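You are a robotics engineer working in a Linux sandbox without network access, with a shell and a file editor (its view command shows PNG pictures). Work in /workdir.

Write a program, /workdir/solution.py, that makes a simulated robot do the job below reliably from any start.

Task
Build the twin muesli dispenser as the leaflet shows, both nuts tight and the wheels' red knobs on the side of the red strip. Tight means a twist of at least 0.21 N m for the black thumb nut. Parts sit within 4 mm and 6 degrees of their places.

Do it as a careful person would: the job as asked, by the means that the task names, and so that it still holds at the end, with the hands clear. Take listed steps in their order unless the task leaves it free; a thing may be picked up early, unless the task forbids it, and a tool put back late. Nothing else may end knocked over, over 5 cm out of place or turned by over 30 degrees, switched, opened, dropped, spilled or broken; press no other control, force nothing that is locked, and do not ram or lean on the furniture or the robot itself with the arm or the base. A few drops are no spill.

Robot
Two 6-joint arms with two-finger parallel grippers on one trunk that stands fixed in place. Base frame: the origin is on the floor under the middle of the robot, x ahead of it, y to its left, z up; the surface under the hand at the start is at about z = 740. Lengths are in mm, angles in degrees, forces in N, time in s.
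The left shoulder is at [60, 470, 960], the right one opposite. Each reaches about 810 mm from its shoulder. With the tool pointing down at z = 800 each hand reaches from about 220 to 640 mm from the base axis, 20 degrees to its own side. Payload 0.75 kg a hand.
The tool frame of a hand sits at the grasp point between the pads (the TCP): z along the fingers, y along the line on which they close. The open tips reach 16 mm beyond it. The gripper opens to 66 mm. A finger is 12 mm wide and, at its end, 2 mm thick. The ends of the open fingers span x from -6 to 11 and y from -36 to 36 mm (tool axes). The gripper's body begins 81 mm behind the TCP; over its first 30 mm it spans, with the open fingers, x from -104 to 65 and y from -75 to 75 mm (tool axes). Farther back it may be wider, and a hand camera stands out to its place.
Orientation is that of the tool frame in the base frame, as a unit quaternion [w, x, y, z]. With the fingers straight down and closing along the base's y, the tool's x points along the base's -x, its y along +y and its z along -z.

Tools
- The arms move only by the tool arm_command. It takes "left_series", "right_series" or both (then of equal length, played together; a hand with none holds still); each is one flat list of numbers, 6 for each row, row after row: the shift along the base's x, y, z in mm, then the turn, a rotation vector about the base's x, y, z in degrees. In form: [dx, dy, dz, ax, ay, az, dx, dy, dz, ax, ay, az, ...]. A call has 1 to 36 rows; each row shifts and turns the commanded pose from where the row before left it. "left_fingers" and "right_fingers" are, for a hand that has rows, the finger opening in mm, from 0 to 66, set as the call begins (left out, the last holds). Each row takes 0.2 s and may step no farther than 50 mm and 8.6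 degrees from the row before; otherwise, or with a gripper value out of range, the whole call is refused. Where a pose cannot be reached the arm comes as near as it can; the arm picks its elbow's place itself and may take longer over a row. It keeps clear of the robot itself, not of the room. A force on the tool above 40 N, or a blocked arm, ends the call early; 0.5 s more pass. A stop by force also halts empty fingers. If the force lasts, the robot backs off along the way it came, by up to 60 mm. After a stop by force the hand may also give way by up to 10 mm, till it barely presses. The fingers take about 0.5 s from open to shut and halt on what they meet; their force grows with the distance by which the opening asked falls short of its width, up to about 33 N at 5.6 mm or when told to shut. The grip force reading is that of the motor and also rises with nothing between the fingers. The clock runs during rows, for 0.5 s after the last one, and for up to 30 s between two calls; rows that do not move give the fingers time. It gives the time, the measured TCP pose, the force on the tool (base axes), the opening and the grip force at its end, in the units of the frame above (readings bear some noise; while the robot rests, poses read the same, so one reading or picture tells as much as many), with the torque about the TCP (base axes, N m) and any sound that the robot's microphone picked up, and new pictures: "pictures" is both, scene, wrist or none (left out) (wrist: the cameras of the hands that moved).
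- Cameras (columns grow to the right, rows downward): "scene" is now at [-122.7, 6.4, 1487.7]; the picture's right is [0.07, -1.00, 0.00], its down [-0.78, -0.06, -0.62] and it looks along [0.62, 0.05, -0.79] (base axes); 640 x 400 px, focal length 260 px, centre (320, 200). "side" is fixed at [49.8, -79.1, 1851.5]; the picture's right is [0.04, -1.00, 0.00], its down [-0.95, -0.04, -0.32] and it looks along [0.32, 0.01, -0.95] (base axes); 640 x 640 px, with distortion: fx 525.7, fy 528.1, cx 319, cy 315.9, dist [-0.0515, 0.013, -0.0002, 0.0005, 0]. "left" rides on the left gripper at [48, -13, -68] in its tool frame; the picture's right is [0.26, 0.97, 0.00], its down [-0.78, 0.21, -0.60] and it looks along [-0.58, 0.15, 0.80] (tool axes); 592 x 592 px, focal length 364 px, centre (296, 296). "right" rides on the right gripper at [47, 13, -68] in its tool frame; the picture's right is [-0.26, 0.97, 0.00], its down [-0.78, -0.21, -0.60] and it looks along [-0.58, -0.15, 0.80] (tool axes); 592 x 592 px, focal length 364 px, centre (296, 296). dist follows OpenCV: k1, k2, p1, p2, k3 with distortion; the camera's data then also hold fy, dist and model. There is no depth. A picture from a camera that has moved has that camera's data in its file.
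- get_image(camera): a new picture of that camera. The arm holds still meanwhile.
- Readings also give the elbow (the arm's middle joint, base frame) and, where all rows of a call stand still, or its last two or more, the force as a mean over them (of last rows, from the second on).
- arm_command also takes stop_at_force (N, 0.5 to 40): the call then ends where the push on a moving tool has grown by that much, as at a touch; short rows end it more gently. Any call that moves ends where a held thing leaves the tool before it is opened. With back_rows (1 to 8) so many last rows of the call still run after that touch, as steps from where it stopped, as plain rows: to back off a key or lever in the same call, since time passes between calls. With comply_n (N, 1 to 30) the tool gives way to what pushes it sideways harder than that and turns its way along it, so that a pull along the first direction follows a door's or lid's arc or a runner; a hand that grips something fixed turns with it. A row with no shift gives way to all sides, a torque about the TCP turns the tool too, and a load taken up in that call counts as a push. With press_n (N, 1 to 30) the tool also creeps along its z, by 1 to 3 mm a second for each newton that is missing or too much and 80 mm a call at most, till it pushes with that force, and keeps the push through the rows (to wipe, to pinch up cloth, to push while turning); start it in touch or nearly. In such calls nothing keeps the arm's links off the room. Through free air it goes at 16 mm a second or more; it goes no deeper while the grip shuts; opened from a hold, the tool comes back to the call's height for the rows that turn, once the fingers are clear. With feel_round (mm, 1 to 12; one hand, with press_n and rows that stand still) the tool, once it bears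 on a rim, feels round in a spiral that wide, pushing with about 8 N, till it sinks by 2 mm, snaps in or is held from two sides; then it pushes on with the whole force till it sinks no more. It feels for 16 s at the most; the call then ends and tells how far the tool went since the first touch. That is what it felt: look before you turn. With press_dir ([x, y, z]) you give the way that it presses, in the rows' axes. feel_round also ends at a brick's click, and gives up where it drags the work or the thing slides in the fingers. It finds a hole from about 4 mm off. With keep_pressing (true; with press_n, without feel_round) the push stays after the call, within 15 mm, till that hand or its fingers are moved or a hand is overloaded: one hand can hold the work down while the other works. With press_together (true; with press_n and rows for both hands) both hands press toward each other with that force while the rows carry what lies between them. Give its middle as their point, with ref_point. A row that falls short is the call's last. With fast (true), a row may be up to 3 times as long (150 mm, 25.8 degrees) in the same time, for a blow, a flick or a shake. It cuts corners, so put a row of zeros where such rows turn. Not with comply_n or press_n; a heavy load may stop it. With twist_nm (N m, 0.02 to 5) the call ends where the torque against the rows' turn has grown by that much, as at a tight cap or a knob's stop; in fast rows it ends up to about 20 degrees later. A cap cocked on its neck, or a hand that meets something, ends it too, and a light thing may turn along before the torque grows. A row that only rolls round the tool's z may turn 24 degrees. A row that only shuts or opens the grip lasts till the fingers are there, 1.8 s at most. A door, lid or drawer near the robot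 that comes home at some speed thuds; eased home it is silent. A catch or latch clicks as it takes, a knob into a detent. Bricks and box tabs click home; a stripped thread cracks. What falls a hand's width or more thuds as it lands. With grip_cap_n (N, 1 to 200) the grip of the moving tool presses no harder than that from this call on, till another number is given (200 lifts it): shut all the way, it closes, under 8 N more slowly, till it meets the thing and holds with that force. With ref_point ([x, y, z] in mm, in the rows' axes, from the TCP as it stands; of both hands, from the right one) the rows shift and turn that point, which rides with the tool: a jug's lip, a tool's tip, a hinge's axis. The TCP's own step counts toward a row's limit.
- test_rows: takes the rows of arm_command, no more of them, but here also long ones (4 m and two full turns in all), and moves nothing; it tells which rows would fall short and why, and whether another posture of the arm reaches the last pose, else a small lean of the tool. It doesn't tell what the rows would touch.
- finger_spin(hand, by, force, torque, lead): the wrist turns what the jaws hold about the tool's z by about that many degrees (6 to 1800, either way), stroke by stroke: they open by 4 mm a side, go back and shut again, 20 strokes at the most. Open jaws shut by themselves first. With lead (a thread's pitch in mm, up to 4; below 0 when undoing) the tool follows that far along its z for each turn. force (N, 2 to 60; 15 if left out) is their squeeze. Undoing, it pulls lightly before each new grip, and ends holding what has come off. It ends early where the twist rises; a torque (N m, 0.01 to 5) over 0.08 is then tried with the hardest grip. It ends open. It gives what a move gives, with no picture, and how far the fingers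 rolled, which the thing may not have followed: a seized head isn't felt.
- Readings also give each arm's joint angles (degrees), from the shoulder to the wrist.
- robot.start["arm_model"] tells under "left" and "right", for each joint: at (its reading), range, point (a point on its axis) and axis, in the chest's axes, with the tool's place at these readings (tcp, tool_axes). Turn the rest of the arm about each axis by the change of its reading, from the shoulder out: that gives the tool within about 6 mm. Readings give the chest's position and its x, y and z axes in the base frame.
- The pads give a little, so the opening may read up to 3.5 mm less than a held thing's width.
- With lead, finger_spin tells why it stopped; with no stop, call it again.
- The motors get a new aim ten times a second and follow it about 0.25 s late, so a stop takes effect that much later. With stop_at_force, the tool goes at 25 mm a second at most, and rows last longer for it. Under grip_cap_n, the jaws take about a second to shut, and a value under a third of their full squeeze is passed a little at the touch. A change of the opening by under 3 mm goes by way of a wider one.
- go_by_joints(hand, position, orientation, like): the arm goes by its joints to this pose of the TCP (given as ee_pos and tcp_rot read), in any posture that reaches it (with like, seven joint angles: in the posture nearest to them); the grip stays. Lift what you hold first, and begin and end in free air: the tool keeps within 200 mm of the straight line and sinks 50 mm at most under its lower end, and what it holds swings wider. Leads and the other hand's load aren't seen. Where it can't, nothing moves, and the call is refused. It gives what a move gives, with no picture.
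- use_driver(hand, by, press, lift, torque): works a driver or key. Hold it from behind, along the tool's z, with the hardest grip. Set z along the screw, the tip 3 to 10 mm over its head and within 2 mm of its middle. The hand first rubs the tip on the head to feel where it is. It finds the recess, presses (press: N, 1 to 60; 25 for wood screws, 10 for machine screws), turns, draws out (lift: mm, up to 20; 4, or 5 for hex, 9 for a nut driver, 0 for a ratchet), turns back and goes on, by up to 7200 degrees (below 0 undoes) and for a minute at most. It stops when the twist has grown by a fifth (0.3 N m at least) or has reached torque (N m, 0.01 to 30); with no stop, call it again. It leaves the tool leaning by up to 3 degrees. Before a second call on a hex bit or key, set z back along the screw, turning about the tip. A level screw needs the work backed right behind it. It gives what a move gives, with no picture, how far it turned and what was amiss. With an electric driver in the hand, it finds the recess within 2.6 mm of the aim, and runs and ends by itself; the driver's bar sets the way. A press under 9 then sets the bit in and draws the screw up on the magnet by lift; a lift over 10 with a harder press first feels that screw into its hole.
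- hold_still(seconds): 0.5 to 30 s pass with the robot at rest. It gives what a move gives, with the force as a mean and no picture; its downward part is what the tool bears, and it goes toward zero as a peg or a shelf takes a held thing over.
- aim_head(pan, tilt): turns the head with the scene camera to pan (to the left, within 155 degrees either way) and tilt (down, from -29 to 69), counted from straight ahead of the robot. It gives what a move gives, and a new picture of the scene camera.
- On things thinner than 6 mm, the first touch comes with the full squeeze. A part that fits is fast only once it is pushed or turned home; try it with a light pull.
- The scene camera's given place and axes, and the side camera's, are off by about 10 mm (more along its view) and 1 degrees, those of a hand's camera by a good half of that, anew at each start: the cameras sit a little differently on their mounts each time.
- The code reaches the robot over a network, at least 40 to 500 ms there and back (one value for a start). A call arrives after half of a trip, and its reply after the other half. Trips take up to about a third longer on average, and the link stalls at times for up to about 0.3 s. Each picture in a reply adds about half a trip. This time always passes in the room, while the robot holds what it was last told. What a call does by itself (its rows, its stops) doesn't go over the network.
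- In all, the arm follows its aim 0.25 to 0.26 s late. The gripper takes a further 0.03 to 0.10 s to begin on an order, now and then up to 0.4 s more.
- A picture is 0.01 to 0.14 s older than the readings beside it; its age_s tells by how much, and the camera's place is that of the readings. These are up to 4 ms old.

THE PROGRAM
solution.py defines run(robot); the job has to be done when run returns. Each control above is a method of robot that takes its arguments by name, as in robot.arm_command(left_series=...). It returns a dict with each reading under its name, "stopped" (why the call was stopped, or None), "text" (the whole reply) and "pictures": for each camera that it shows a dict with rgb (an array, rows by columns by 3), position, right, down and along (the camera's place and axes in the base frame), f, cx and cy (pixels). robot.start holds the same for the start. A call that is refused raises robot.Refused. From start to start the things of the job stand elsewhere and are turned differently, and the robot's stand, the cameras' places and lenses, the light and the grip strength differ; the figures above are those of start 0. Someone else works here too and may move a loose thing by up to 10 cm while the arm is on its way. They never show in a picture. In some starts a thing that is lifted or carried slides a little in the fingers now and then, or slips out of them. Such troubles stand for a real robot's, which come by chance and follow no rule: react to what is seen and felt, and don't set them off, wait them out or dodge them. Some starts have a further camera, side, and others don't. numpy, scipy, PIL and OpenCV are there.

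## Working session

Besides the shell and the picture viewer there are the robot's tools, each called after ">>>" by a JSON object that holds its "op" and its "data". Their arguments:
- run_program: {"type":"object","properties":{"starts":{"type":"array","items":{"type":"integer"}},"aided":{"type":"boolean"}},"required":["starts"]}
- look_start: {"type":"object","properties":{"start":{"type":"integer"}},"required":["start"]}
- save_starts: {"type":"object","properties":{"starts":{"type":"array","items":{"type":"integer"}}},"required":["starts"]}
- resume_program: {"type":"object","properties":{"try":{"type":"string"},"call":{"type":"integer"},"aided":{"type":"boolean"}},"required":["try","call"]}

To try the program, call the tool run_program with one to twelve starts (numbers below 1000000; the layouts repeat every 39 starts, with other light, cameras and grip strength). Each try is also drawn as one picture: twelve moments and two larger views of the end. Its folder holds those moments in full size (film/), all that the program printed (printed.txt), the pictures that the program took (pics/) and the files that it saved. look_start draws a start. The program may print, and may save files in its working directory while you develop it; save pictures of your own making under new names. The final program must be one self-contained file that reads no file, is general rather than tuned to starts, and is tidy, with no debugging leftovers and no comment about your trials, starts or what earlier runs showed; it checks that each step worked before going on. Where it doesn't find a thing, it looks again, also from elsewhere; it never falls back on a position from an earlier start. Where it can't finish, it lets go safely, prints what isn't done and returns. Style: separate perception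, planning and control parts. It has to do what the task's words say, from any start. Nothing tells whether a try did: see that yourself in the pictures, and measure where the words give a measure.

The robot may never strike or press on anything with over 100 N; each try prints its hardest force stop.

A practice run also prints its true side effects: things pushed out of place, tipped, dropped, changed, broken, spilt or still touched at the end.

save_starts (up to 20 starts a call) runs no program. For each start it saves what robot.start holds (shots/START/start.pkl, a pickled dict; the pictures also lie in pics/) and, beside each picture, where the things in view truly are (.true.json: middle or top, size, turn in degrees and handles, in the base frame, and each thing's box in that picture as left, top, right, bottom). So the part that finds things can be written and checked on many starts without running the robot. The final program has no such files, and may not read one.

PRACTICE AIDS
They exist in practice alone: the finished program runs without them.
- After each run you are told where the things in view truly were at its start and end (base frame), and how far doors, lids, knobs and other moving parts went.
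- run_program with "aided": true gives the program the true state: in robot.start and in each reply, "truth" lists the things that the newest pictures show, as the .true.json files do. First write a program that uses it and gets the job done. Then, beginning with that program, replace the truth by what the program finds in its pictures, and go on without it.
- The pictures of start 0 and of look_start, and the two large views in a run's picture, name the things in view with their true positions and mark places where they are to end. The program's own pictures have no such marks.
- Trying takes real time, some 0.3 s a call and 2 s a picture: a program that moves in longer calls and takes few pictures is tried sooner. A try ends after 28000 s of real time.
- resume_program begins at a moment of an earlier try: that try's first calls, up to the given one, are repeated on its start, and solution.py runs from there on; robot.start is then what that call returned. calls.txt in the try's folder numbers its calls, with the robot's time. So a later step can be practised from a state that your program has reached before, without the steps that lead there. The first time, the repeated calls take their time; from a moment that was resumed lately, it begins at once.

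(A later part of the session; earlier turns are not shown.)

>>> {"op": "run_program", "data": {"starts": [0,1,2,3,6,10,18,22], "aided": true}}

```text
start 0: the program ran to its end; ended at 370 s after 91 calls; force stops 0; side effects: muesli yoke is still touched; picture: runs/013_start0/film.png
truly, at the start (base frame, mm): dispenser base middle [411.0, -42.0, 801.0], turned -87.0 degrees; wooden yoke middle [271.0, -24.0, 745.0], turned -89.0 degrees; portion cup middle [283.0, 258.0, 761.0], turned -58.0 degrees; black pillar middle [576.0, -55.0, 780.0], turned 95.0 degrees; wheel chamber middle [370.0, 222.0, 777.0], turned -176.0 degrees; paddle wheel middle [560.0, 228.0, 758.0], turned 3.0 degrees; clear hopper middle [583.0, 366.0, 794.0], turned 18.0 degrees; hopper lid middle [302.0, 436.0, 756.0], turned -79.0 degrees; portion cup middle [305.0, -274.0, 761.0], turned -65.0 degrees; black pillar middle [461.0, -259.0, 780.0], turned 14.0 degrees; wheel chamber middle [541.0, -140.0, 777.0], turned -73.0 degrees; paddle wheel middle [333.0, -361.0, 758.0], turned -107.0 degrees; clear hopper middle [362.0, -461.0, 794.0], turned -92.0 degrees; hopper lid middle [495.0, -345.0, 756.0], turned -170.0 degrees; black thumb nut middle [568.0, 86.0, 748.0], turned 131.0 degrees; black thumb nut middle [591.0, -353.0, 748.0], turned 163.0 degrees
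truly, at the end (base frame, mm): dispenser base middle [411.0, -41.0, 801.0], turned -87.0 degrees; wooden yoke middle [414.0, -39.0, 871.0], turned -87.0 degrees; portion cup middle [410.0, 8.0, 775.0], turned -144.0 degrees; black pillar middle [404.0, 94.0, 794.0], turned 109.0 degrees; wheel chamber middle [370.0, 222.0, 777.0], turned -176.0 degrees; paddle wheel middle [560.0, 228.0, 758.0], turned 3.0 degrees; clear hopper middle [583.0, 366.0, 794.0], turned 18.0 degrees; hopper lid middle [302.0, 436.0, 756.0], turned -79.0 degrees; portion cup middle [415.0, -90.0, 775.0], turned -51.0 degrees; black pillar middle [419.0, -177.0, 794.0], turned 22.0 degrees; wheel chamber middle [541.0, -140.0, 777.0], turned -73.0 degrees; paddle wheel middle [333.0, -361.0, 758.0], turned -107.0 degrees; clear hopper middle [362.0, -461.0, 794.0], turned -92.0 degrees; hopper lid middle [495.0, -345.0, 756.0], turned -170.0 degrees; black thumb nut middle [568.0, 86.0, 748.0], turned 131.0 degrees; black thumb nut middle [591.0, -353.0, 748.0], turned 163.0 degrees
[90] Setback: the yoke does not go in.
[91] Setback: there is no place to put the yoke down.
[91] Setback: there is no place to put the yoke down.
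[91] Setback: there is no place to put the yoke down.
[91] Not done: the yoke at +0 mm along the base, the nut at -135 mm along the base, the nut at +135 mm along the base, the chamber at -50 mm along the base, the chamber at +50 mm along the base, the wheel at -50 mm along the base, the wheel at +50 mm along the base, the hopper at -50 mm along the base, the hopper at +50 mm along the base, the lid at -50 mm along the base, the lid at +50 mm along the base.
calls 91 sim 370 real 666 cpu 74

start 1: the program ran to its end; ended at 3827 s after 1411 calls; force stops 0; side effects: none; picture: runs/013_start1/film.png
truly, at the start (base frame, mm): dispenser base middle [468.0, -55.0, 801.0], turned -90.0 degrees; wooden yoke middle [337.0, 34.0, 745.0], turned -97.0 degrees; portion cup middle [580.0, 47.0, 761.0], turned 100.0 degrees; black pillar middle [595.0, 245.0, 780.0], turned -70.0 degrees; wheel chamber middle [349.0, 428.0, 777.0], turned -84.0 degrees; paddle wheel middle [353.0, 297.0, 758.0], turned 167.0 degrees; clear hopper middle [651.0, 348.0, 794.0], turned 60.0 degrees; hopper lid middle [462.0, 201.0, 756.0], turned -5.0 degrees; portion cup middle [399.0, -265.0, 761.0], turned 88.0 degrees; black pillar middle [603.0, -556.0, 780.0], turned 151.0 degrees; wheel chamber middle [509.0, -271.0, 777.0], turned 132.0 degrees; paddle wheel middle [317.0, -372.0, 758.0], turned -62.0 degrees; clear hopper middle [570.0, -449.0, 794.0], turned 28.0 degrees; hopper lid middle [405.0, -548.0, 756.0], turned -168.0 degrees; black thumb nut middle [558.0, 161.0, 748.0], turned -171.0 degrees; black thumb nut middle [600.0, -93.0, 748.0], turned -57.0 degrees
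truly, at the end (base frame, mm): dispenser base middle [463.0, -52.0, 801.0], turned -88.0 degrees; wooden yoke middle [464.0, -52.0, 839.0], turned -88.0 degrees; portion cup middle [463.0, -3.0, 775.0], turned 131.0 degrees; black pillar middle [459.0, 83.0, 794.0], turned -85.0 degrees; wheel chamber middle [349.0, 428.0, 777.0], turned -84.0 degrees; paddle wheel middle [353.0, 297.0, 758.0], turned 167.0 degrees; clear hopper middle [651.0, 348.0, 794.0], turned 60.0 degrees; hopper lid middle [462.0, 201.0, 756.0], turned -5.0 degrees; portion cup middle [466.0, -101.0, 775.0], turned 159.0 degrees; black pillar middle [468.0, -187.0, 794.0], turned -173.0 degrees; wheel chamber middle [509.0, -271.0, 777.0], turned 132.0 degrees; paddle wheel middle [317.0, -372.0, 758.0], turned -62.0 degrees; clear hopper middle [570.0, -449.0, 794.0], turned 28.0 degrees; hopper lid middle [405.0, -548.0, 756.0], turned -168.0 degrees; black thumb nut middle [459.0, 83.0, 852.0], turned 86.0 degrees; black thumb nut middle [600.0, -93.0, 748.0], turned -57.0 degrees
[1404] twist 0.48
[1406] Setback: the left arm fell short of its aim.
[1409] Setback: the robot refused a call (row 1 steps farther than a row can; nothing moved).
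[1410] Setback: the robot refused a call (row 1 steps farther than a row can; nothing moved).
[1411] Setback: the robot refused a call (row 1 steps farther than a row can; nothing moved).
[1411] Not done: the nut at -135 mm along the base, the nut at +135 mm along the base, the chamber at -50 mm along the base, the chamber at +50 mm along the base, the wheel at -50 mm along the base, the wheel at +50 mm along the base, the hopper at -50 mm along the base, the hopper at +50 mm along the base, the lid at -50 mm along the base, the lid at +50 mm along the base.
calls 1411 sim 3826 real 10094 cpu 1185

start 2: the program ran to its end; ended at 4488 s after 1729 calls; force stops 0; side effects: none; picture: runs/013_start2/film.png
truly, at the start (base frame, mm): dispenser base middle [419.0, -29.0, 801.0], turned -91.0 degrees; wooden yoke middle [276.0, 1.0, 745.0], turned -82.0 degrees; portion cup middle [535.0, 85.0, 761.0], turned -18.0 degrees; black pillar middle [395.0, 498.0, 780.0], turned -94.0 degrees; wheel chamber middle [507.0, 208.0, 777.0], turned 117.0 degrees; paddle wheel middle [326.0, 238.0, 758.0], turned -2.0 degrees; clear hopper middle [462.0, 364.0, 794.0], turned 111.0 degrees; hopper lid middle [321.0, 360.0, 756.0], turned 48.0 degrees; portion cup middle [562.0, -180.0, 761.0], turned 130.0 degrees; black pillar middle [516.0, -75.0, 780.0], turned -67.0 degrees; wheel chamber middle [332.0, -247.0, 777.0], turned -166.0 degrees; paddle wheel middle [340.0, -322.0, 758.0], turned -97.0 degrees; clear hopper middle [558.0, -437.0, 794.0], turned -7.0 degrees; hopper lid middle [366.0, -469.0, 756.0], turned 76.0 degrees; black thumb nut middle [402.0, 198.0, 748.0], turned -38.0 degrees; black thumb nut middle [533.0, -8.0, 748.0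], turned -22.0 degrees
truly, at the end (base frame, mm): dispenser base middle [417.0, -27.0, 801.0], turned -90.0 degrees; wooden yoke middle [418.0, -27.0, 839.0], turned -90.0 degrees; portion cup middle [418.0, 22.0, 775.0], turned -35.0 degrees; black pillar middle [418.0, 108.0, 794.0], turned -136.0 degrees; wheel chamber middle [507.0, 208.0, 777.0], turned 117.0 degrees; paddle wheel middle [326.0, 238.0, 758.0], turned -2.0 degrees; clear hopper middle [462.0, 364.0, 794.0], turned 111.0 degrees; hopper lid middle [321.0, 360.0, 756.0], turned 48.0 degrees; portion cup middle [417.0, -77.0, 775.0], turned 150.0 degrees; black pillar middle [417.0, -162.0, 794.0], turned -70.0 degrees; wheel chamber middle [332.0, -247.0, 777.0], turned -166.0 degrees; paddle wheel middle [340.0, -322.0, 758.0], turned -97.0 degrees; clear hopper middle [558.0, -437.0, 794.0], turned -7.0 degrees; hopper lid middle [366.0, -469.0, 756.0], turned 76.0 degrees; black thumb nut middle [419.0, 108.0, 852.0], turned -96.0 degrees; black thumb nut middle [533.0, -8.0, 748.0], turned -22.0 degrees
[1725] Setback: the nut does not get tight.
[1727] Setback: the robot refused a call (row 1 steps farther than a row can; nothing moved).
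[1728] Setback: the robot refused a call (row 1 steps farther than a row can; nothing moved).
[1729] Setback: the robot refused a call (row 1 steps farther than a row can; nothing moved).
[1729] Not done: the nut at -135 mm along the base, the nut at +135 mm along the base, the chamber at -50 mm along the base, the chamber at +50 mm along the base, the wheel at -50 mm along the base, the wheel at +50 mm along the base, the hopper at -50 mm along the base, the hopper at +50 mm along the base, the lid at -50 mm along the base, the lid at +50 mm along the base.
calls 1729 sim 4487 real 12019 cpu 1543

start 3: the program ran to its end; ended at 4070 s after 1543 calls; force stops 0; side effects: none; picture: runs/013_start3/film.png
truly, at the start (base frame, mm): dispenser base middle [464.0, -55.0, 801.0], turned -92.0 degrees; wooden yoke middle [336.0, -66.0, 745.0], turned -85.0 degrees; portion cup middle [592.0, -78.0, 761.0], turned 90.0 degrees; black pillar middle [463.0, 450.0, 780.0], turned -109.0 degrees; wheel chamber middle [585.0, 132.0, 777.0], turned -139.0 degrees; paddle wheel middle [325.0, 155.0, 758.0], turned 153.0 degrees; clear hopper middle [714.0, 269.0, 794.0], turned 74.0 degrees; hopper lid middle [377.0, 278.0, 756.0], turned -22.0 degrees; portion cup middle [409.0, -449.0, 761.0], turned 82.0 degrees; black pillar middle [487.0, -496.0, 780.0], turned 164.0 degrees; wheel chamber middle [450.0, -288.0, 777.0], turned 69.0 degrees; paddle wheel middle [592.0, -279.0, 758.0], turned 122.0 degrees; clear hopper middle [578.0, -446.0, 794.0], turned -13.0 degrees; hopper lid middle [539.0, -585.0, 756.0], turned 61.0 degrees; black thumb nut middle [472.0, 156.0, 748.0], turned -110.0 degrees; black thumb nut middle [394.0, -366.0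, 748.0], turned 114.0 degrees
truly, at the end (base frame, mm): dispenser base middle [462.0, -53.0, 801.0], turned -91.0 degrees; wooden yoke middle [463.0, -52.0, 839.0], turned -91.0 degrees; portion cup middle [463.0, -3.0, 775.0], turned 110.0 degrees; black pillar middle [466.0, 82.0, 794.0], turned -151.0 degrees; wheel chamber middle [585.0, 132.0, 777.0], turned -139.0 degrees; paddle wheel middle [325.0, 155.0, 758.0], turned 153.0 degrees; clear hopper middle [714.0, 269.0, 794.0], turned 74.0 degrees; hopper lid middle [377.0, 278.0, 756.0], turned -22.0 degrees; portion cup middle [461.0, -103.0, 775.0], turned 122.0 degrees; black pillar middle [460.0, -188.0, 794.0], turned -158.0 degrees; wheel chamber middle [450.0, -288.0, 777.0], turned 69.0 degrees; paddle wheel middle [592.0, -279.0, 758.0], turned 122.0 degrees; clear hopper middle [578.0, -446.0, 794.0], turned -13.0 degrees; hopper lid middle [539.0, -585.0, 756.0], turned 61.0 degrees; black thumb nut middle [466.0, 82.0, 852.0], turned -177.0 degrees; black thumb nut middle [394.0, -366.0, 748.0], turned 114.0 degrees
[15] Setback: the cup is not where it was.
[1535] Setback: the robot refused a call (row 1 steps farther than a row can; nothing moved).
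[1539] Setback: the left arm fell short of its aim.
[1542] Setback: the robot refused a call (row 1 steps farther than a row can; nothing moved).
[1543] Setback: the robot refused a call (row 1 steps farther than a row can; nothing moved).
[1543] Not done: the nut at -135 mm along the base, the nut at +135 mm along the base, the chamber at -50 mm along the base, the chamber at +50 mm along the base, the wheel at -50 mm along the base, the wheel at +50 mm along the base, the hopper at -50 mm along the base, the hopper at +50 mm along the base, the lid at -50 mm along the base, the lid at +50 mm along the base.
calls 1543 sim 4069 real 10858 cpu 1272

start 6: the program ran to its end; ended at 4051 s after 1268 calls; force stops 0; side effects: none; picture: runs/013_start6/film.png
truly, at the start (base frame, mm): dispenser base middle [474.0, 55.0, 801.0], turned -83.0 degrees; wooden yoke middle [323.0, 46.0, 745.0], turned -91.0 degrees; portion cup middle [318.0, 277.0, 761.0], turned -60.0 degrees; black pillar middle [616.0, 59.0, 780.0], turned -166.0 degrees; wheel chamber middle [524.0, 296.0, 777.0], turned -98.0 degrees; paddle wheel middle [364.0, 393.0, 758.0], turned 108.0 degrees; clear hopper middle [667.0, 344.0, 794.0], turned -147.0 degrees; hopper lid middle [466.0, 537.0, 756.0], turned 121.0 degrees; portion cup middle [488.0, -191.0, 761.0], turned -71.0 degrees; black pillar middle [598.0, -298.0, 780.0], turned 170.0 degrees; wheel chamber middle [709.0, -335.0, 777.0], turned 104.0 degrees; paddle wheel middle [333.0, -178.0, 758.0], turned -152.0 degrees; clear hopper middle [588.0, -221.0, 794.0], turned 4.0 degrees; hopper lid middle [419.0, -307.0, 756.0], turned 9.0 degrees; black thumb nut middle [553.0, 428.0, 748.0], turned 5.0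 degrees; black thumb nut middle [410.0, -223.0, 748.0], turned 114.0 degrees
truly, at the end (base frame, mm): dispenser base middle [474.0, 59.0, 801.0], turned -83.0 degrees; wooden yoke middle [475.0, 59.0, 839.0], turned -83.0 degrees; portion cup middle [469.0, 109.0, 775.0], turned 5.0 degrees; black pillar middle [459.0, 194.0, 794.0], turned 122.0 degrees; wheel chamber middle [524.0, 296.0, 777.0], turned -98.0 degrees; paddle wheel middle [364.0, 393.0, 758.0], turned 108.0 degrees; clear hopper middle [667.0, 344.0, 794.0], turned -147.0 degrees; hopper lid middle [466.0, 537.0, 756.0], turned 121.0 degrees; portion cup middle [481.0, 11.0, 775.0], turned -5.0 degrees; black pillar middle [491.0, -74.0, 794.0], turned 135.0 degrees; wheel chamber middle [709.0, -335.0, 777.0], turned 104.0 degrees; paddle wheel middle [333.0, -178.0, 758.0], turned -152.0 degrees; clear hopper middle [588.0, -221.0, 794.0], turned 4.0 degrees; hopper lid middle [419.0, -307.0, 756.0], turned 9.0 degrees; black thumb nut middle [459.0, 194.0, 852.0], turned -118.0 degrees; black thumb nut middle [410.0, -223.0, 748.0], turned 114.0 degrees
[73] Setback: the left arm was stopped (stopped in row 15 (left hand): the held thing left the tool; the commanded pose is now the measured one).
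[87] Setback: the left hand did not close on its part.
[1264] Setback: the nut does not get tight.
[1266] Setback: the robot refused a call (row 1 steps farther than a row can; nothing moved).
[1267] Setback: the robot refused a call (row 1 steps farther than a row can; nothing moved).
[1268] Setback: the robot refused a call (row 1 steps farther than a row can; nothing moved).
[1268] Not done: the nut at -135 mm along the base, the nut at +135 mm along the base, the chamber at -50 mm along the base, the chamber at +50 mm along the base, the wheel at -50 mm along the base, the wheel at +50 mm along the base, the hopper at -50 mm along the base, the hopper at +50 mm along the base, the lid at -50 mm along the base, the lid at +50 mm along the base.
calls 1268 sim 4049 real 9813 cpu 1023

start 10: the program ran to its end; ended at 394 s after 98 calls; force stops 0; side effects: muesli yoke is still touched; picture: runs/013_start10/film.png
truly, at the start (base frame, mm): dispenser base middle [519.0, -77.0, 801.0], turned 120.0 degrees; wooden yoke middle [348.0, -70.0, 745.0], turned -90.0 degrees; portion cup middle [499.0, 146.0, 761.0], turned -144.0 degrees; black pillar middle [285.0, 71.0, 780.0], turned 85.0 degrees; wheel chamber middle [592.0, 150.0, 777.0], turned -2.0 degrees; paddle wheel middle [396.0, 161.0, 758.0], turned 55.0 degrees; clear hopper middle [650.0, 371.0, 794.0], turned 169.0 degrees; hopper lid middle [439.0, 332.0, 756.0], turned -88.0 degrees; portion cup middle [433.0, -299.0, 761.0], turned -81.0 degrees; black pillar middle [516.0, -277.0, 780.0], turned -92.0 degrees; wheel chamber middle [527.0, -361.0, 777.0], turned 46.0 degrees; paddle wheel middle [572.0, -492.0, 758.0], turned -123.0 degrees; clear hopper middle [703.0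, -369.0, 794.0], turned -139.0 degrees; hopper lid middle [323.0, -466.0, 756.0], turned -77.0 degrees; black thumb nut middle [301.0, 209.0, 748.0], turned 133.0 degrees; black thumb nut middle [327.0, -337.0, 748.0], turned -149.0 degrees
truly, at the end (base frame, mm): dispenser base middle [519.0, -77.0, 801.0], turned 120.0 degrees; wooden yoke middle [519.0, -77.0, 844.0], turned -60.0 degrees; portion cup middle [494.0, -35.0, 775.0], turned 166.0 degrees; black pillar middle [451.0, 39.0, 794.0], turned 96.0 degrees; wheel chamber middle [592.0, 150.0, 777.0], turned -2.0 degrees; paddle wheel middle [396.0, 161.0, 758.0], turned 55.0 degrees; clear hopper middle [650.0, 371.0, 794.0], turned 169.0 degrees; hopper lid middle [439.0, 332.0, 756.0], turned -88.0 degrees; portion cup middle [544.0, -119.0, 775.0], turned -110.0 degrees; black pillar middle [587.0, -193.0, 794.0], turned -62.0 degrees; wheel chamber middle [527.0, -361.0, 777.0], turned 46.0 degrees; paddle wheel middle [572.0, -492.0, 758.0], turned -123.0 degrees; clear hopper middle [703.0, -369.0, 794.0], turned -139.0 degrees; hopper lid middle [323.0, -466.0, 756.0], turned -77.0 degrees; black thumb nut middle [301.0, 209.0, 748.0], turned 133.0 degrees; black thumb nut middle [327.0, -337.0, 748.0], turned -149.0 degrees
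[98] Setback: the left arm cannot reach its aim.
[98] Setback: the left arm cannot reach its aim.
[98] Setback: the left arm cannot reach its aim.
[98] Setback: the left arm cannot reach its aim.
[98] Not done: the yoke at +0 mm along the base, the nut at -135 mm along the base, the nut at +135 mm along the base, the chamber at -50 mm along the base, the chamber at +50 mm along the base, the wheel at -50 mm along the base, the wheel at +50 mm along the base, the hopper at -50 mm along the base, the hopper at +50 mm along the base, the lid at -50 mm along the base, the lid at +50 mm along the base.
calls 98 sim 394 real 723 cpu 85

start 18: the program ran to its end; ended at 5608 s after 1677 calls; force stops 0; side effects: none; picture: runs/013_start18/film.png
truly, at the start (base frame, mm): dispenser base middle [509.0, 138.0, 801.0], turned -88.0 degrees; wooden yoke middle [367.0, 101.0, 745.0], turned -86.0 degrees; portion cup middle [634.0, 498.0, 761.0], turned 102.0 degrees; black pillar middle [688.0, 327.0, 780.0], turned -37.0 degrees; wheel chamber middle [547.0, 418.0, 777.0], turned 159.0 degrees; paddle wheel middle [467.0, 422.0, 758.0], turned 6.0 degrees; clear hopper middle [648.0, 182.0, 794.0], turned 76.0 degrees; hopper lid middle [415.0, 573.0, 756.0], turned 25.0 degrees; portion cup middle [665.0, -63.0, 761.0], turned -110.0 degrees; black pillar middle [649.0, -143.0, 780.0], turned -101.0 degrees; wheel chamber middle [561.0, -150.0, 777.0], turned 8.0 degrees; paddle wheel middle [388.0, -250.0, 758.0], turned -57.0 degrees; clear hopper middle [539.0, -348.0, 794.0], turned 12.0 degrees; hopper lid middle [419.0, -389.0, 756.0], turned 91.0 degrees; black thumb nut middle [618.0, 66.0, 748.0], turned -179.0 degrees; black thumb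 nut middle [580.0, -219.0, 748.0], turned -64.0 degrees
truly, at the end (base frame, mm): dispenser base middle [507.0, 139.0, 801.0], turned -87.0 degrees; wooden yoke middle [508.0, 138.0, 839.0], turned -87.0 degrees; portion cup middle [505.0, 188.0, 775.0], turned 45.0 degrees; black pillar middle [500.0, 274.0, 794.0], turned -72.0 degrees; wheel chamber middle [547.0, 418.0, 777.0], turned 159.0 degrees; paddle wheel middle [467.0, 422.0, 758.0], turned 6.0 degrees; clear hopper middle [648.0, 182.0, 794.0], turned 76.0 degrees; hopper lid middle [415.0, 573.0, 756.0], turned 25.0 degrees; portion cup middle [510.0, 90.0, 775.0], turned -127.0 degrees; black pillar middle [515.0, 4.0, 794.0], turned -27.0 degrees; wheel chamber middle [526.0, -350.0, 777.0], turned -90.0 degrees; paddle wheel middle [388.0, -250.0, 758.0], turned -57.0 degrees; clear hopper middle [453.0, -149.0, 794.0], turned 0.0 degrees; hopper lid middle [419.0, -389.0, 756.0], turned 91.0 degrees; black thumb nut middle [500.0, 274.0, 852.0], turned -159.0 degrees; black thumb nut middle [580.0, -219.0, 748.0], turned -64.0 degrees
[36] Setback: the nut is not where it was.
[86] Setback: the robot refused a call (row 15 steps farther than a row can; nothing moved).
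[1673] Setback: the nut does not get tight.
[1675] Setback: the robot refused a call (row 1 steps farther than a row can; nothing moved).
[1676] Setback: the robot refused a call (row 1 steps farther than a row can; nothing moved).
[1677] Setback: the robot refused a call (row 1 steps farther than a row can; nothing moved).
[1677] Not done: the nut at -135 mm along the base, the nut at +135 mm along the base, the chamber at -50 mm along the base, the chamber at +50 mm along the base, the wheel at -50 mm along the base, the wheel at +50 mm along the base, the hopper at -50 mm along the base, the hopper at +50 mm along the base, the lid at -50 mm along the base, the lid at +50 mm along the base.
calls 1677 sim 5606 real 13265 cpu 1609

start 22: the program ran to its end; ended at 2726 s after 912 calls; force stops 0; side effects: none; picture: runs/013_start22/film.png
truly, at the start (base frame, mm): dispenser base middle [417.0, -35.0, 801.0], turned -88.0 degrees; wooden yoke middle [302.0, -32.0, 745.0], turned -92.0 degrees; portion cup middle [386.0, 200.0, 761.0], turned -30.0 degrees; black pillar middle [315.0, 388.0, 780.0], turned -90.0 degrees; wheel chamber middle [402.0, 303.0, 777.0], turned 21.0 degrees; paddle wheel middle [549.0, 445.0, 758.0], turned 66.0 degrees; clear hopper middle [536.0, 321.0, 794.0], turned -59.0 degrees; hopper lid middle [419.0, 488.0, 756.0], turned 53.0 degrees; portion cup middle [313.0, -293.0, 761.0], turned -56.0 degrees; black pillar middle [554.0, -16.0, 780.0], turned 92.0 degrees; wheel chamber middle [556.0, -144.0, 777.0], turned 17.0 degrees; paddle wheel middle [591.0, -493.0, 758.0], turned -144.0 degrees; clear hopper middle [560.0, -249.0, 794.0], turned 18.0 degrees; hopper lid middle [350.0, -508.0, 756.0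], turned 74.0 degrees; black thumb nut middle [547.0, 33.0, 748.0], turned 139.0 degrees; black thumb nut middle [456.0, -287.0, 748.0], turned -166.0 degrees
truly, at the end (base frame, mm): dispenser base middle [423.0, -31.0, 801.0], turned -91.0 degrees; wooden yoke middle [424.0, -30.0, 839.0], turned -91.0 degrees; portion cup middle [423.0, 18.0, 775.0], turned 1.0 degrees; black pillar middle [425.0, 104.0, 794.0], turned -119.0 degrees; wheel chamber middle [457.0, 261.0, 777.0], turned 21.0 degrees; paddle wheel middle [549.0, 445.0, 758.0], turned 66.0 degrees; clear hopper middle [536.0, 321.0, 794.0], turned -59.0 degrees; hopper lid middle [419.0, 488.0, 756.0], turned 53.0 degrees; portion cup middle [423.0, -80.0, 775.0], turned -47.0 degrees; black pillar middle [423.0, -166.0, 794.0], turned 42.0 degrees; wheel chamber middle [556.0, -144.0, 777.0], turned 17.0 degrees; paddle wheel middle [591.0, -493.0, 758.0], turned -144.0 degrees; clear hopper middle [560.0, -249.0, 794.0], turned 18.0 degrees; hopper lid middle [350.0, -508.0, 756.0], turned 74.0 degrees; black thumb nut middle [425.0, 104.0, 852.0], turned 88.0 degrees; black thumb nut middle [456.0, -287.0, 748.0], turned -166.0 degrees
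[401] twist 0.24
[908] Setback: the nut does not get tight.
[910] Setback: the robot refused a call (row 1 steps farther than a row can; nothing moved).
[911] Setback: the robot refused a call (row 1 steps farther than a row can; nothing moved).
[912] Setback: the robot refused a call (row 1 steps farther than a row can; nothing moved).
[912] Not done: the nut at -135 mm along the base, the nut at +135 mm along the base, the chamber at -50 mm along the base, the chamber at +50 mm along the base, the wheel at -50 mm along the base, the wheel at +50 mm along the base, the hopper at -50 mm along the base, the hopper at +50 mm along the base, the lid at -50 mm along the base, the lid at +50 mm along the base.
calls 912 sim 2725 real 6395 cpu 799
```

```bash
cd /workdir; cat tmp/mock1.txt | grep -v "is built"; grep -n "TIGHTEN" runs/013_start*/log.txt; awk '/TIGHTEN/{f=1} f{print; n++} n>70{exit}' runs/013_start1/log.txt | cut -c1-260
```

```text
 1 calls 530 sim 1177 cpu 27 s0/288 s0/288 
 2 calls 532 sim 1180 cpu 40 s0/288 s0/288 
 3 calls 528 sim 1165 cpu 31 s0/288 s0/288 
 5 calls 568 sim 1243 cpu 42 Rcha s0/288 s8/168 
 6 calls 530 sim 1175 cpu 33 s0/288 s0/288 
 7 calls 530 sim 1166 cpu 31 s0/288 s0/288 
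 8 calls 530 sim 1166 cpu 30 s0/288 s0/288 
 9 calls 550 sim 1216 cpu 86 Rnut s0/288 s0/288 
11 calls 618 sim 1301 cpu 62 s24/104 s0/288 
12 calls 186 sim 393 cpu 51 Rpil Rcup Rhop 
     Setback: there is no way to take the yoke to its place. 
     Not done: the yoke at +0 mm along the base, the nut at -135 mm along the base, the nut at +135 mm along the base, the chamber at -50 mm along the base
13 calls 547 sim 1201 cpu 51 Rwhe s0/288 s0/288 
14 calls 549 sim 1211 cpu 61 Rnut s0/288 s0/288 
15 calls 549 sim 1214 cpu 53 Rcha s0/288 s0/288 
16 calls 529 sim 1173 cpu 36 s0/288 s0/288 
17 calls 587 sim 1286 cpu 65 Rnut Rwhe Rwhe s0/288 s0/288 
19 calls 548 sim 1200 cpu 49 Rnut s0/288 s0/288 
20 calls 530 sim 1169 cpu 41 s0/288 s0/288 
21 calls 455 sim 1072 cpu 70 s0/288 s0/288 
     Setback: there is no way to take the wheel to its place. 
     Not done: the wheel at -50 mm along the base, the wheel at +50 mm along the base, the hopper at -50 mm along the base, the hopper at +50 mm along the 
22 calls 530 sim 1173 cpu 33 s0/288 s0/288 
23 calls 530 sim 1169 cpu 25 s0/288 s0/288 
24 calls 530 sim 1173 cpu 26 s0/288 s0/288 
25 calls 598 sim 1267 cpu 32 Rwhe s0/288 s16/128 
26 calls 530 sim 1169 cpu 29 s0/288 s0/288 
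27 calls 550 sim 1221 cpu 53 Rwhe s0/288 s0/288 
28 calls 530 sim 1182 cpu 34 s0/288 s0/288 
runs/013_start1/log.txt:121:[111 395s] TIGHTEN left tilt 0 angle 288 q [ -45.5   48.9   44.2    4.4   86.  -149.3]
runs/013_start18/log.txt:188:[167 672s] TIGHTEN left tilt 0 angle 288 q [ -25.1   29.3   79.1    2.8   70.8 -145.7]
runs/013_start2/log.txt:106:[97 334s] TIGHTEN left tilt 0 angle 288 q [ -45.1   33.9   70.4   -1.1   74.1 -146.7]
runs/013_start22/log.txt:101:[91 331s] TIGHTEN left tilt 0 angle 288 q [ -48.2   33.3   72.     2.3   71.5 -150.4]
runs/013_start3/log.txt:115:[102 372s] TIGHTEN left tilt 0 angle 288 q [ -42.7   48.8   43.8   -1.3   88.5 -146.7]
runs/013_start6/log.txt:133:[124 479s] TIGHTEN left tilt 0 angle 288 q [ -35.9   30.3   77.9    2.6   72.3 -145.1]
[111 395s] TIGHTEN left tilt 0 angle 288 q [ -45.5   48.9   44.2    4.4   86.  -149.3]
[112 397s]  look l bas 0.94/21/0 cha 0.81/213/1 lid 0.85/117/0 yok 0.91/66/1 nut 0.68/90/1 whe 0.85/121/0  togo[ -0.9  -0.7 -27.5   0.    0.2   0.1] h 7.49 base [462.2 -60.2 -90.6] F[ 8. -8.  1.] op 45.5  0.2s
[113 400s]  look l bas 0.96/23/0 cha 0.81/229/1 lid 0.85/87/0 nut 0.69/93/1 whe 0.80/137/0 yok 0.87/53/2  togo[ 1.5  0.3  1.9  0.  -0.1 -0.3] h 7.42 base [462.3 -60.3 -90.6] F[ 1. -1. -2.] op 45.5  0.3s
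[114 402s]  look l bas 0.93/23/1 cha 0.82/228/1 lid 0.83/91/0 nut 0.66/92/2 whe 0.81/140/0 yok 0.86/54/0  togo[-0.6 -0.9  1.8 -0.1  0.1 -0.1] h 7.37 base [462.2 -60.3 -90.6] F[ 4. -5. -0.] op 45.5  0.3s
[115 404s]  look l bas 0.95/23/0 cha 0.81/228/3 lid 0.81/95/2 nut 0.68/92/3 yok 0.84/56/2 whe 0.82/130/0  togo[-0.3 -0.6 -1.   0.1  0.1  0.2] h 7.36 base [462.3 -60.3 -90.6] F[-0.  0. -2.] op 45.5  0.3s
[116 406s]  look l bas 0.96/23/0 cha 0.81/227/0 yok 0.87/52/0 whe 0.81/129/0 lid 0.90/56/0 nut 0.72/63/0  togo[ 0.1 -1.  -1.3  0.   0.   0.1] h 7.35 base [462.4 -60.3 -90.7] F[ 2. -3.  0.] op 29.0  0.5s
[117 415s]   SCREW 252 pace 7.0 limit 0.30 -> roll 251.2 twist 0.03 T -0.06 -0.21 0.01
[117 415s]  look l bas 0.76/153/6 yok 0.77/100/13 pil 0.87/14/1 nut 0.72/63/0 lid 0.78/51/3  togo[  -1.2   -3.4   -1.8   -0.2    0.8 -108.2] h 6.60 base [462.1 -60.7 -90.6] F[ 9. -9. -6.] op 29.0  0.5s
[118 418s]   SCREW 36 pace 7.0 limit 0.27 -> roll 35.7 twist 0.05 T 0.08 -0.08 0.05
[118 418s]  look l bas 0.88/171/3 cup 0.65/65/2 yok 0.87/138/1 lid 0.73/148/2 nut 0.68/64/0  togo[ -1.   -2.4  -1.2  -0.    0.6 -72.4] h 6.38 base [462.4 -60.5 -90.6] F[ 9. -8. -3.] op 29.0  0.6s
[121 431s]  look l bas 0.96/25/1 cha 0.81/227/1 lid 0.83/95/0 nut 0.68/93/2 yok 0.85/56/1 whe 0.82/130/0  togo[ 0.2  0.4 -1.5  0.2  0.2  0.1] h 6.40 base [462.4 -60.5 -90.6] F[ 5. -7.  0.] op 46.0  0.4s
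[122 434s]  look l bas 0.96/24/1 cha 0.81/228/1 lid 0.84/92/0 nut 0.66/93/0 yok 0.87/56/1 whe 0.81/137/0  togo[ 0.3  0.4 -0.9  0.   0.   0.1] h 6.39 base [462.4 -60.5 -90.6] F[ 6. -7.  0.] op 46.0  0.3s
[123 436s]  look l bas 0.96/24/0 cha 0.81/227/3 whe 0.80/137/0 yok 0.86/52/2 lid 0.89/53/0 nut 0.71/61/1  togo[-0.   0.4  0.1  0.   0.   0.1] h 6.40 base [462.3 -60.5 -90.6] F[-7.  6. -3.] op 28.7  0.6s
[124 445s]   SCREW 252 pace 7.0 limit 0.26 -> roll 251.4 twist 0.02 T 0.02 -0.10 0.02
[124 445s]  look l bas 0.73/162/4 yok 0.81/96/5 pil 0.92/15/1 nut 0.73/58/0 lid 0.77/51/1  togo[  -1.8   -3.8    0.4   -0.8    0.6 -108.3] h 5.59 base [462.4 -60.5 -90.7] F[  9. -10.  -5.] op 28.5  0.5s
[125 448s]   SCREW 36 pace 7.0 limit 0.28 -> roll 35.6 twist 0.03 T -0.10 -0.07 0.02
[125 448s]  look l bas 0.88/169/0 cup 0.61/66/1 yok 0.83/122/1 lid 0.75/148/1 nut 0.70/59/0  togo[ -2.2  -2.1   0.3  -0.3   0.6 -72.5] h 5.39 base [462.3 -60.4 -90.6] F[ 8. -8. -7.] op 28.5  0.6s
[128 461s]  look l bas 0.96/23/0 cha 0.82/225/1 lid 0.86/91/0 nut 0.66/93/1 yok 0.86/57/1 whe 0.81/130/0  togo[ 1.5 -0.2 -1.4 -0.  -0.   0. ] h 5.38 base [462.3 -60.4 -90.6] F[ 3. -4.  0.] op 46.4  0.6s
[129 464s]  look l bas 0.96/24/0 cha 0.81/230/2 lid 0.85/90/0 nut 0.66/93/1 whe 0.81/136/0 yok 0.84/55/1  togo[0.4 0.6 0.8 0.1 0.1 0.1] h 5.38 base [462.4 -60.4 -90.6] F[ 7. -8.  0.] op 46.4  0.3s
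[130 466s]  look l bas 0.96/24/0 cha 0.81/229/1 whe 0.80/130/0 yok 0.86/51/1 lid 0.89/52/0 nut 0.74/59/1  togo[-0.   0.4  0.8  0.2  0.2  0.2] h 5.38 base [462.3 -60.3 -90.6] F[ 10. -11.   2.] op 27.9  0.4s
[131 474s]   SCREW 252 pace 7.0 limit 0.30 -> roll 251.3 twist 0.03 T 0.03 -0.08 0.03
[131 474s]  look l bas 0.76/156/7 yok 0.81/94/6 pil 0.95/15/1 nut 0.70/56/0 lid 0.80/53/0  togo[  -2.2   -4.     1.    -0.7    1.1 -108.2] h 4.58 base [462.3 -60.5 -90.7] F[ 12. -13.  -3.] op 27.0  0.6s
[132 477s]   SCREW 36 pace 7.0 limit 0.27 -> roll 35.7 twist 0.02 T 0.25 0.25 0.05
[132 477s]  look l bas 0.87/168/1 cup 0.62/65/1 lid 0.75/148/1 yok 0.83/119/0 nut 0.74/56/1  togo[ -2.7  -2.    0.9   0.    1.2 -72.3] h 4.35 base [462.1 -60.5 -90.7] F[ 14. -15.  -3.] op 27.0  0.6s
[135 491s]  look l bas 0.96/23/0 cha 0.82/227/1 lid 0.85/101/0 nut 0.70/92/1 yok 0.87/55/1 whe 0.82/128/0  togo[ 0.5 -1.  -4.5  0.1  0.2  0.3] h 4.37 base [462.3 -60.5 -90.7] F[-6.  6. -1.] op 45.9  0.5s
[136 493s]  look l bas 0.96/25/0 cha 0.82/228/0 lid 0.85/92/0 nut 0.68/92/0 whe 0.83/136/0 yok 0.85/55/0  togo[-1.5  1.1  0.2  0.2  0.2 -0. ] h 4.37 base [462.3 -60.5 -90.7] F[ 7. -6.  0.] op 45.9  0.3s
[137 495s]  look l bas 0.96/22/0 cha 0.80/230/1 lid 0.86/85/0 nut 0.66/92/1 whe 0.79/139/0 yok 0.87/52/1  togo[ 0.4 -0.8  2.5 -0.2 -0.2 -0. ] h 4.38 base [462.3 -60.5 -90.7] F[ 6. -6.  0.] op 45.9  0.3s
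[138 497s]  look l bas 0.94/25/2 cha 0.82/227/1 lid 0.83/95/0 nut 0.65/92/0 whe 0.81/139/0 yok 0.87/56/1  togo[-0.6  0.4 -1.5  0.2  0.2  0. ] h 4.38 base [462.3 -60.5 -90.7] F[ 1. -1. -0.] op 45.9  0.5s
[139 500s]  look l bas 0.96/24/0 cha 0.82/227/0 whe 0.77/138/0 yok 0.87/51/0 lid 0.89/57/0 nut 0.73/64/0  togo[-0.   0.2 -1.7  0.2  0.1  0. ] h 4.38 base [462.3 -60.5 -90.7] F[ 8. -8.  4.] op 29.0  0.6s
[140 509s]   SCREW 252 pace 7.0 limit 0.29 -> roll 251.0 twist 0.05 T 0.18 0.04 0.06
[140 509s]  look l bas 0.74/175/2 yok 0.82/100/5 pil 0.88/14/1 nut 0.74/64/0 lid 0.80/52/1  togo[  -1.9   -3.9   -1.9   -1.1    1.  -108.4] h 3.48 base [462.4 -60.6 -90.6] F[ 13. -13.  -1.] op 29.0  0.6s
[141 512s]   SCREW 36 pace 7.0 limit 0.25 -> roll 35.5 twist 0.08 T -0.24 0.04 0.06
[141 512s]  look l bas 0.89/180/1 cup 0.63/66/1 lid 0.74/150/1 yok 0.85/122/0 nut 0.74/64/1  togo[ -2.4  -2.1  -2.   -0.8   1.2 -72.7] h 3.30 base [462.2 -60.5 -90.6] F[ 11. -11.  -2.] op 29.0  0.7s
[144 525s]  look l bas 0.96/39/1 cha 0.80/231/1 lid 0.86/89/0 nut 0.66/92/1 whe 0.82/138/0 yok 0.87/56/1  togo[-0.5  0.7  0.2 -0.   0.2 -0.2] h 3.25 base [462.3 -60.5 -90.6] F[ 8. -8.  0.] op 46.1  0.7s
[145 528s]  look l bas 0.94/38/1 cha 0.81/230/1 whe 0.80/138/0 yok 0.86/52/1 lid 0.89/52/0 nut 0.73/60/0  togo[-0.2  0.4  1.2  0.   0.2 -0.2] h 3.23 base [462.4 -60.4 -90.6] F[ 7. -8.  0.] op 28.1  0.6s
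[146 537s]   SCREW 252 pace 7.0 limit 0.30 -> roll 251.2 twist 0.07 T -0.06 -0.16 0.06
[146 537s]  look l bas 0.76/170/3 yok 0.81/91/5 pil 0.93/16/1 nut 0.66/57/1 lid 0.79/51/0  togo[  -2.3   -4.4    1.6   -1.4    0.9 -108.7] h 2.49 base [462.5 -60.7 -90.6] F[ 10. -10.  -8.] op 27.4  0.4s
[147 539s]   SCREW 36 pace 7.0 limit 0.23 -> roll 35.7 twist 0.04 T 0.17 0.15 0.06
[147 539s]  look l bas 0.88/173/11 cup 0.62/66/1 lid 0.74/149/7 yok 0.83/113/2 nut 0.69/57/1  togo[ -2.5  -2.2   1.2  -1.8   1.  -72.2] h 2.35 base [461.4 -60.2 -90.1] F[  9. -10.  -2.] op 27.2  0.6s
[150 553s]  look l bas 0.96/38/1 cha 0.81/229/1 lid 0.85/93/1 nut 0.69/93/0 yok 0.85/55/1 whe 0.84/127/0  togo[ 0.   0.3 -3.6  0.1  0.2  0.2] h 2.31 base [461.3 -60.2 -90.1] F[ 6. -6.  0.] op 46.5  0.5s
[151 555s]  look l bas 0.93/39/3 cha 0.82/230/1 lid 0.88/85/0 nut 0.70/92/1 whe 0.79/140/0 yok 0.86/57/0  togo[-0.2  0.6 -0.7  0.1  0.2 -0. ] h 2.28 base [461.3 -60.1 -90.1] F[ 6. -7.  0.] op 46.5  0.3s
[152 558s]  look l bas 0.96/38/1 cha 0.81/230/1 whe 0.79/139/0 yok 0.85/51/1 lid 0.91/51/0 nut 0.74/62/0  togo[-0.2  0.3 -0.8  0.   0.1  0.1] h 2.26 base [461.2 -60.  -90. ] F[-7.  6. -1.] op 29.0  0.6s
[153 566s]   SCREW 252 pace 7.0 limit 0.27 -> roll 251.1 twist 0.05 T -0.08 -0.08 0.04
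[153 566s]  look l bas 0.73/172/3 yok 0.84/97/6 pil 0.90/15/1 nut 0.69/62/0 lid 0.81/49/0  togo[  -2.1   -3.9   -0.8   -1.3    0.8 -108.5] h 1.40 base [461.2 -60.1 -90. ] F[ 10. -10.  -6.] op 28.9  0.4s
[154 572s]   SCREW 37 pace 2.0 limit 0.25 -> roll 36.1 twist 0.02 T 0.14 0.07 0.03
[154 572s]  look l bas 0.88/177/12 cup 0.63/66/2 lid 0.75/149/3 yok 0.84/117/2 nut 0.66/63/1  togo[ -2.5  -2.   -1.2  -1.6   0.8 -71.7] h 1.29 base [460.3 -59.8 -89.6] F[ 10. -11.  -4.] op 28.9  0.6s
[157 586s]  look l bas 0.96/38/1 cha 0.80/230/1 lid 0.88/88/0 nut 0.69/92/1 yok 0.85/57/1 whe 0.82/129/0  togo[-0.6  0.1 -4.3  0.2  0.3  0.1] h 1.27 base [460.2 -59.7 -89.6] F[-5.  5. -1.] op 45.5  0.5s
[158 588s]  look l bas 0.96/36/0 cha 0.81/233/0 lid 0.86/80/1 nut 0.68/92/1 whe 0.79/141/1 yok 0.87/54/1  togo[-0.  -0.6  2.  -0.1 -0.1 -0. ] h 1.25 base [460.1 -59.7 -89.6] F[ 1. -1. -2.] op 45.5  0.4s
[159 591s]  look l bas 0.93/38/4 cha 0.81/233/5 lid 0.87/82/0 nut 0.67/92/0 whe 0.80/139/0 yok 0.88/58/0  togo[ 0.1  0.5 -1.   0.3  0.  -0. ] h 1.23 base [460.1 -59.7 -89.6] F[-0.  0. -1.] op 45.5  0.3s
[160 593s]  look l bas 0.94/37/1 cha 0.82/229/1 whe 0.83/132/0 yok 0.87/50/2 nut 0.74/64/0 lid 0.91/47/0  togo[ 0.2 -0.5 -1.4  0.   0.  -0. ] h 1.22 base [460.  -59.7 -89.5] F[-6.  6. -4.] op 28.6  0.5s
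[161 602s]   SCREW 72 pace 2.0 limit 0.29 -> roll 71.8 twist 0.01 T -0.07 -0.15 0.00
[161 602s]  look l bas 0.83/49/3 yok 0.92/81/2 hop 0.92/139/0 cup 0.61/22/1 lid 0.89/93/0 nut 0.76/65/0  togo[ 2.2 -1.4 -1.6  0.8 -1.  71.3] h 1.01 base [460.  -59.8 -89.7] F[-8.  8.  0.] op 28.6  0.7s
[162 611s]   SCREW 72 pace 2.0 limit 0.29 -> roll 70.9 twist 0.06 T 0.08 0.17 0.08
[162 611s]  look l bas 0.76/206/4 lid 0.74/113/2 yok 0.88/85/1 cup 0.62/41/0 nut 0.71/64/2  togo[  1.9  -3.5  -1.4   1.3  -2.3 143. ] h 0.89 base [459.7 -59.6 -89.5] F[ 8. -7. -5.] op 28.6  0.4s
[163 623s]   SCREW 72 pace 2.0 limit 0.24 -> roll 70.5 twist 0.07 T 0.12 0.33 0.11
[163 623s]  look l bas 0.69/124/10 yok 0.91/179/14 pil 0.76/24/4 nut 0.71/61/2 whe 0.78/110/0  togo[   0.1   -4.5   -2.1   -1.     3.2 -145. ] h 0.53 base [459.1 -59.7 -89.2] F[ 9. -9. -0.] op 28.5  0.6s
[164 633s]   SCREW 72 pace 2.0 limit 0.23 -> roll 71.4 twist 0.06 T 0.02 0.08 0.07
[164 633s]  look l bas 0.88/178/9 cup 0.63/64/2 yok 0.85/122/2 lid 0.74/133/2 nut 0.73/61/1  togo[ -1.2  -2.2  -2.4  -0.1   2.2 -73. ] h 0.38 base [458.3 -59.4 -88.8] F[ 6. -7.  0.] op 28.2  0.4s
[167 647s]  look l bas 0.93/38/2 cha 0.81/233/1 lid 0.87/78/1 nut 0.64/92/0 whe 0.81/142/0 yok 0.86/53/2  togo[-0.9 -0.9  1.   0.1 -0.  -0.1] h 0.31 base [458.2 -59.3 -88.8] F[ 7. -8. -0.] op 45.5  0.4s
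[168 649s]  look l bas 0.92/39/1 cha 0.82/232/0 lid 0.87/80/0 nut 0.65/92/0 yok 0.85/55/4 whe 0.83/133/0  togo[-0.9 -0.3 -0.8  0.1  0.  -0.1] h 0.30 base [458.2 -59.3 -88.8] F[ 7. -8.  0.] op 45.5  0.3s
[169 651s]  look l bas 0.93/39/1 cha 0.82/234/1 whe 0.83/131/0 yok 0.86/51/2 nut 0.72/60/0 lid 0.94/34/0  togo[ 0.1  0.2 -0.9  0.   0.   0.1] h 0.28 base [458.2 -59.1 -88.7] F[ 2. -2. -1.] op 27.6  0.4s
[170 660s]   SCREW 72 pace 2.0 limit 0.30 -> roll 71.7 twist 0.04 T -0.03 -0.09 0.03
[170 660s]  look l bas 0.86/51/3 yok 0.94/83/2 hop 0.93/145/0 cup 0.60/22/0 lid 0.88/85/1 nut 0.76/57/0  togo[ 2.6 -1.2 -1.1  0.6 -0.3 71.4] h 0.06 base [458.1 -59.3 -88.8] F[ 1. -2.  1.] op 27.3  0.4s
[171 670s]   SCREW 72 pace 2.0 limit 0.26 -> roll 71.0 twist 0.06 T 0.03 -0.07 0.06
[171 670s]  look l bas 0.76/208/2 lid 0.74/110/1 yok 0.90/82/1 cup 0.63/41/0 nut 0.76/57/0  togo[  2.2  -3.8  -0.7   1.4  -1.3 142.7] h 0.05 base [457.9 -59.1 -88.7] F[-2.  2. -0.] op 27.2  0.6s
[172 678s] TEXT arm_command stopped in row 19 (left hand): the torque grew by the amount asked; the commanded pose is now the measured one | stopped: stopped in row 19 (left hand): the torque grew by the amount asked; the commanded pose is now the measured one
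[172 678s]   SCREW 72 pace 2.0 limit 0.24 -> roll 32.2 twist 0.01 T -0.09 -0.32 -0.02
[172 678s]  look l bas 0.69/142/1 yok 0.95/134/1 pil 0.83/20/0 nut 0.70/58/0 cha 0.76/63/1 lid 0.76/38/0 nut 0.80/61/0  togo[  1.4  -5.1  -0.8   2.   -2.  175.2] h 0.02 base [457.7 -59.  -88.7] F[-5.  6. -0.] op 27.4  0.5s
[173 680s] TEXT arm_command stopped in row 4 (left hand): the torque grew by the amount asked; the commanded pose is now the measured one | stopped: stopped in row 4 (left hand): the torque grew by the amount asked; the commanded pose is now the measured one
[173 680s]   SCREW 72 pace 2.0 limit 0.29 -> roll 1.2 twist -0.11 T -0.16 -0.29 -0.14
[173 680s]  look l bas 0.70/144/1 yok 0.95/135/1 pil 0.82/20/0 cha 0.74/74/0 nut 0.76/59/1 lid 0.75/37/0 nut 0.87/49/0  togo[  1.4  -5.2  -0.8   2.   -2.1 176.4] h 0.05 base [457.7 -59.  -88.7] F[-6.  5. -0.] op 27.4  0.5s
```

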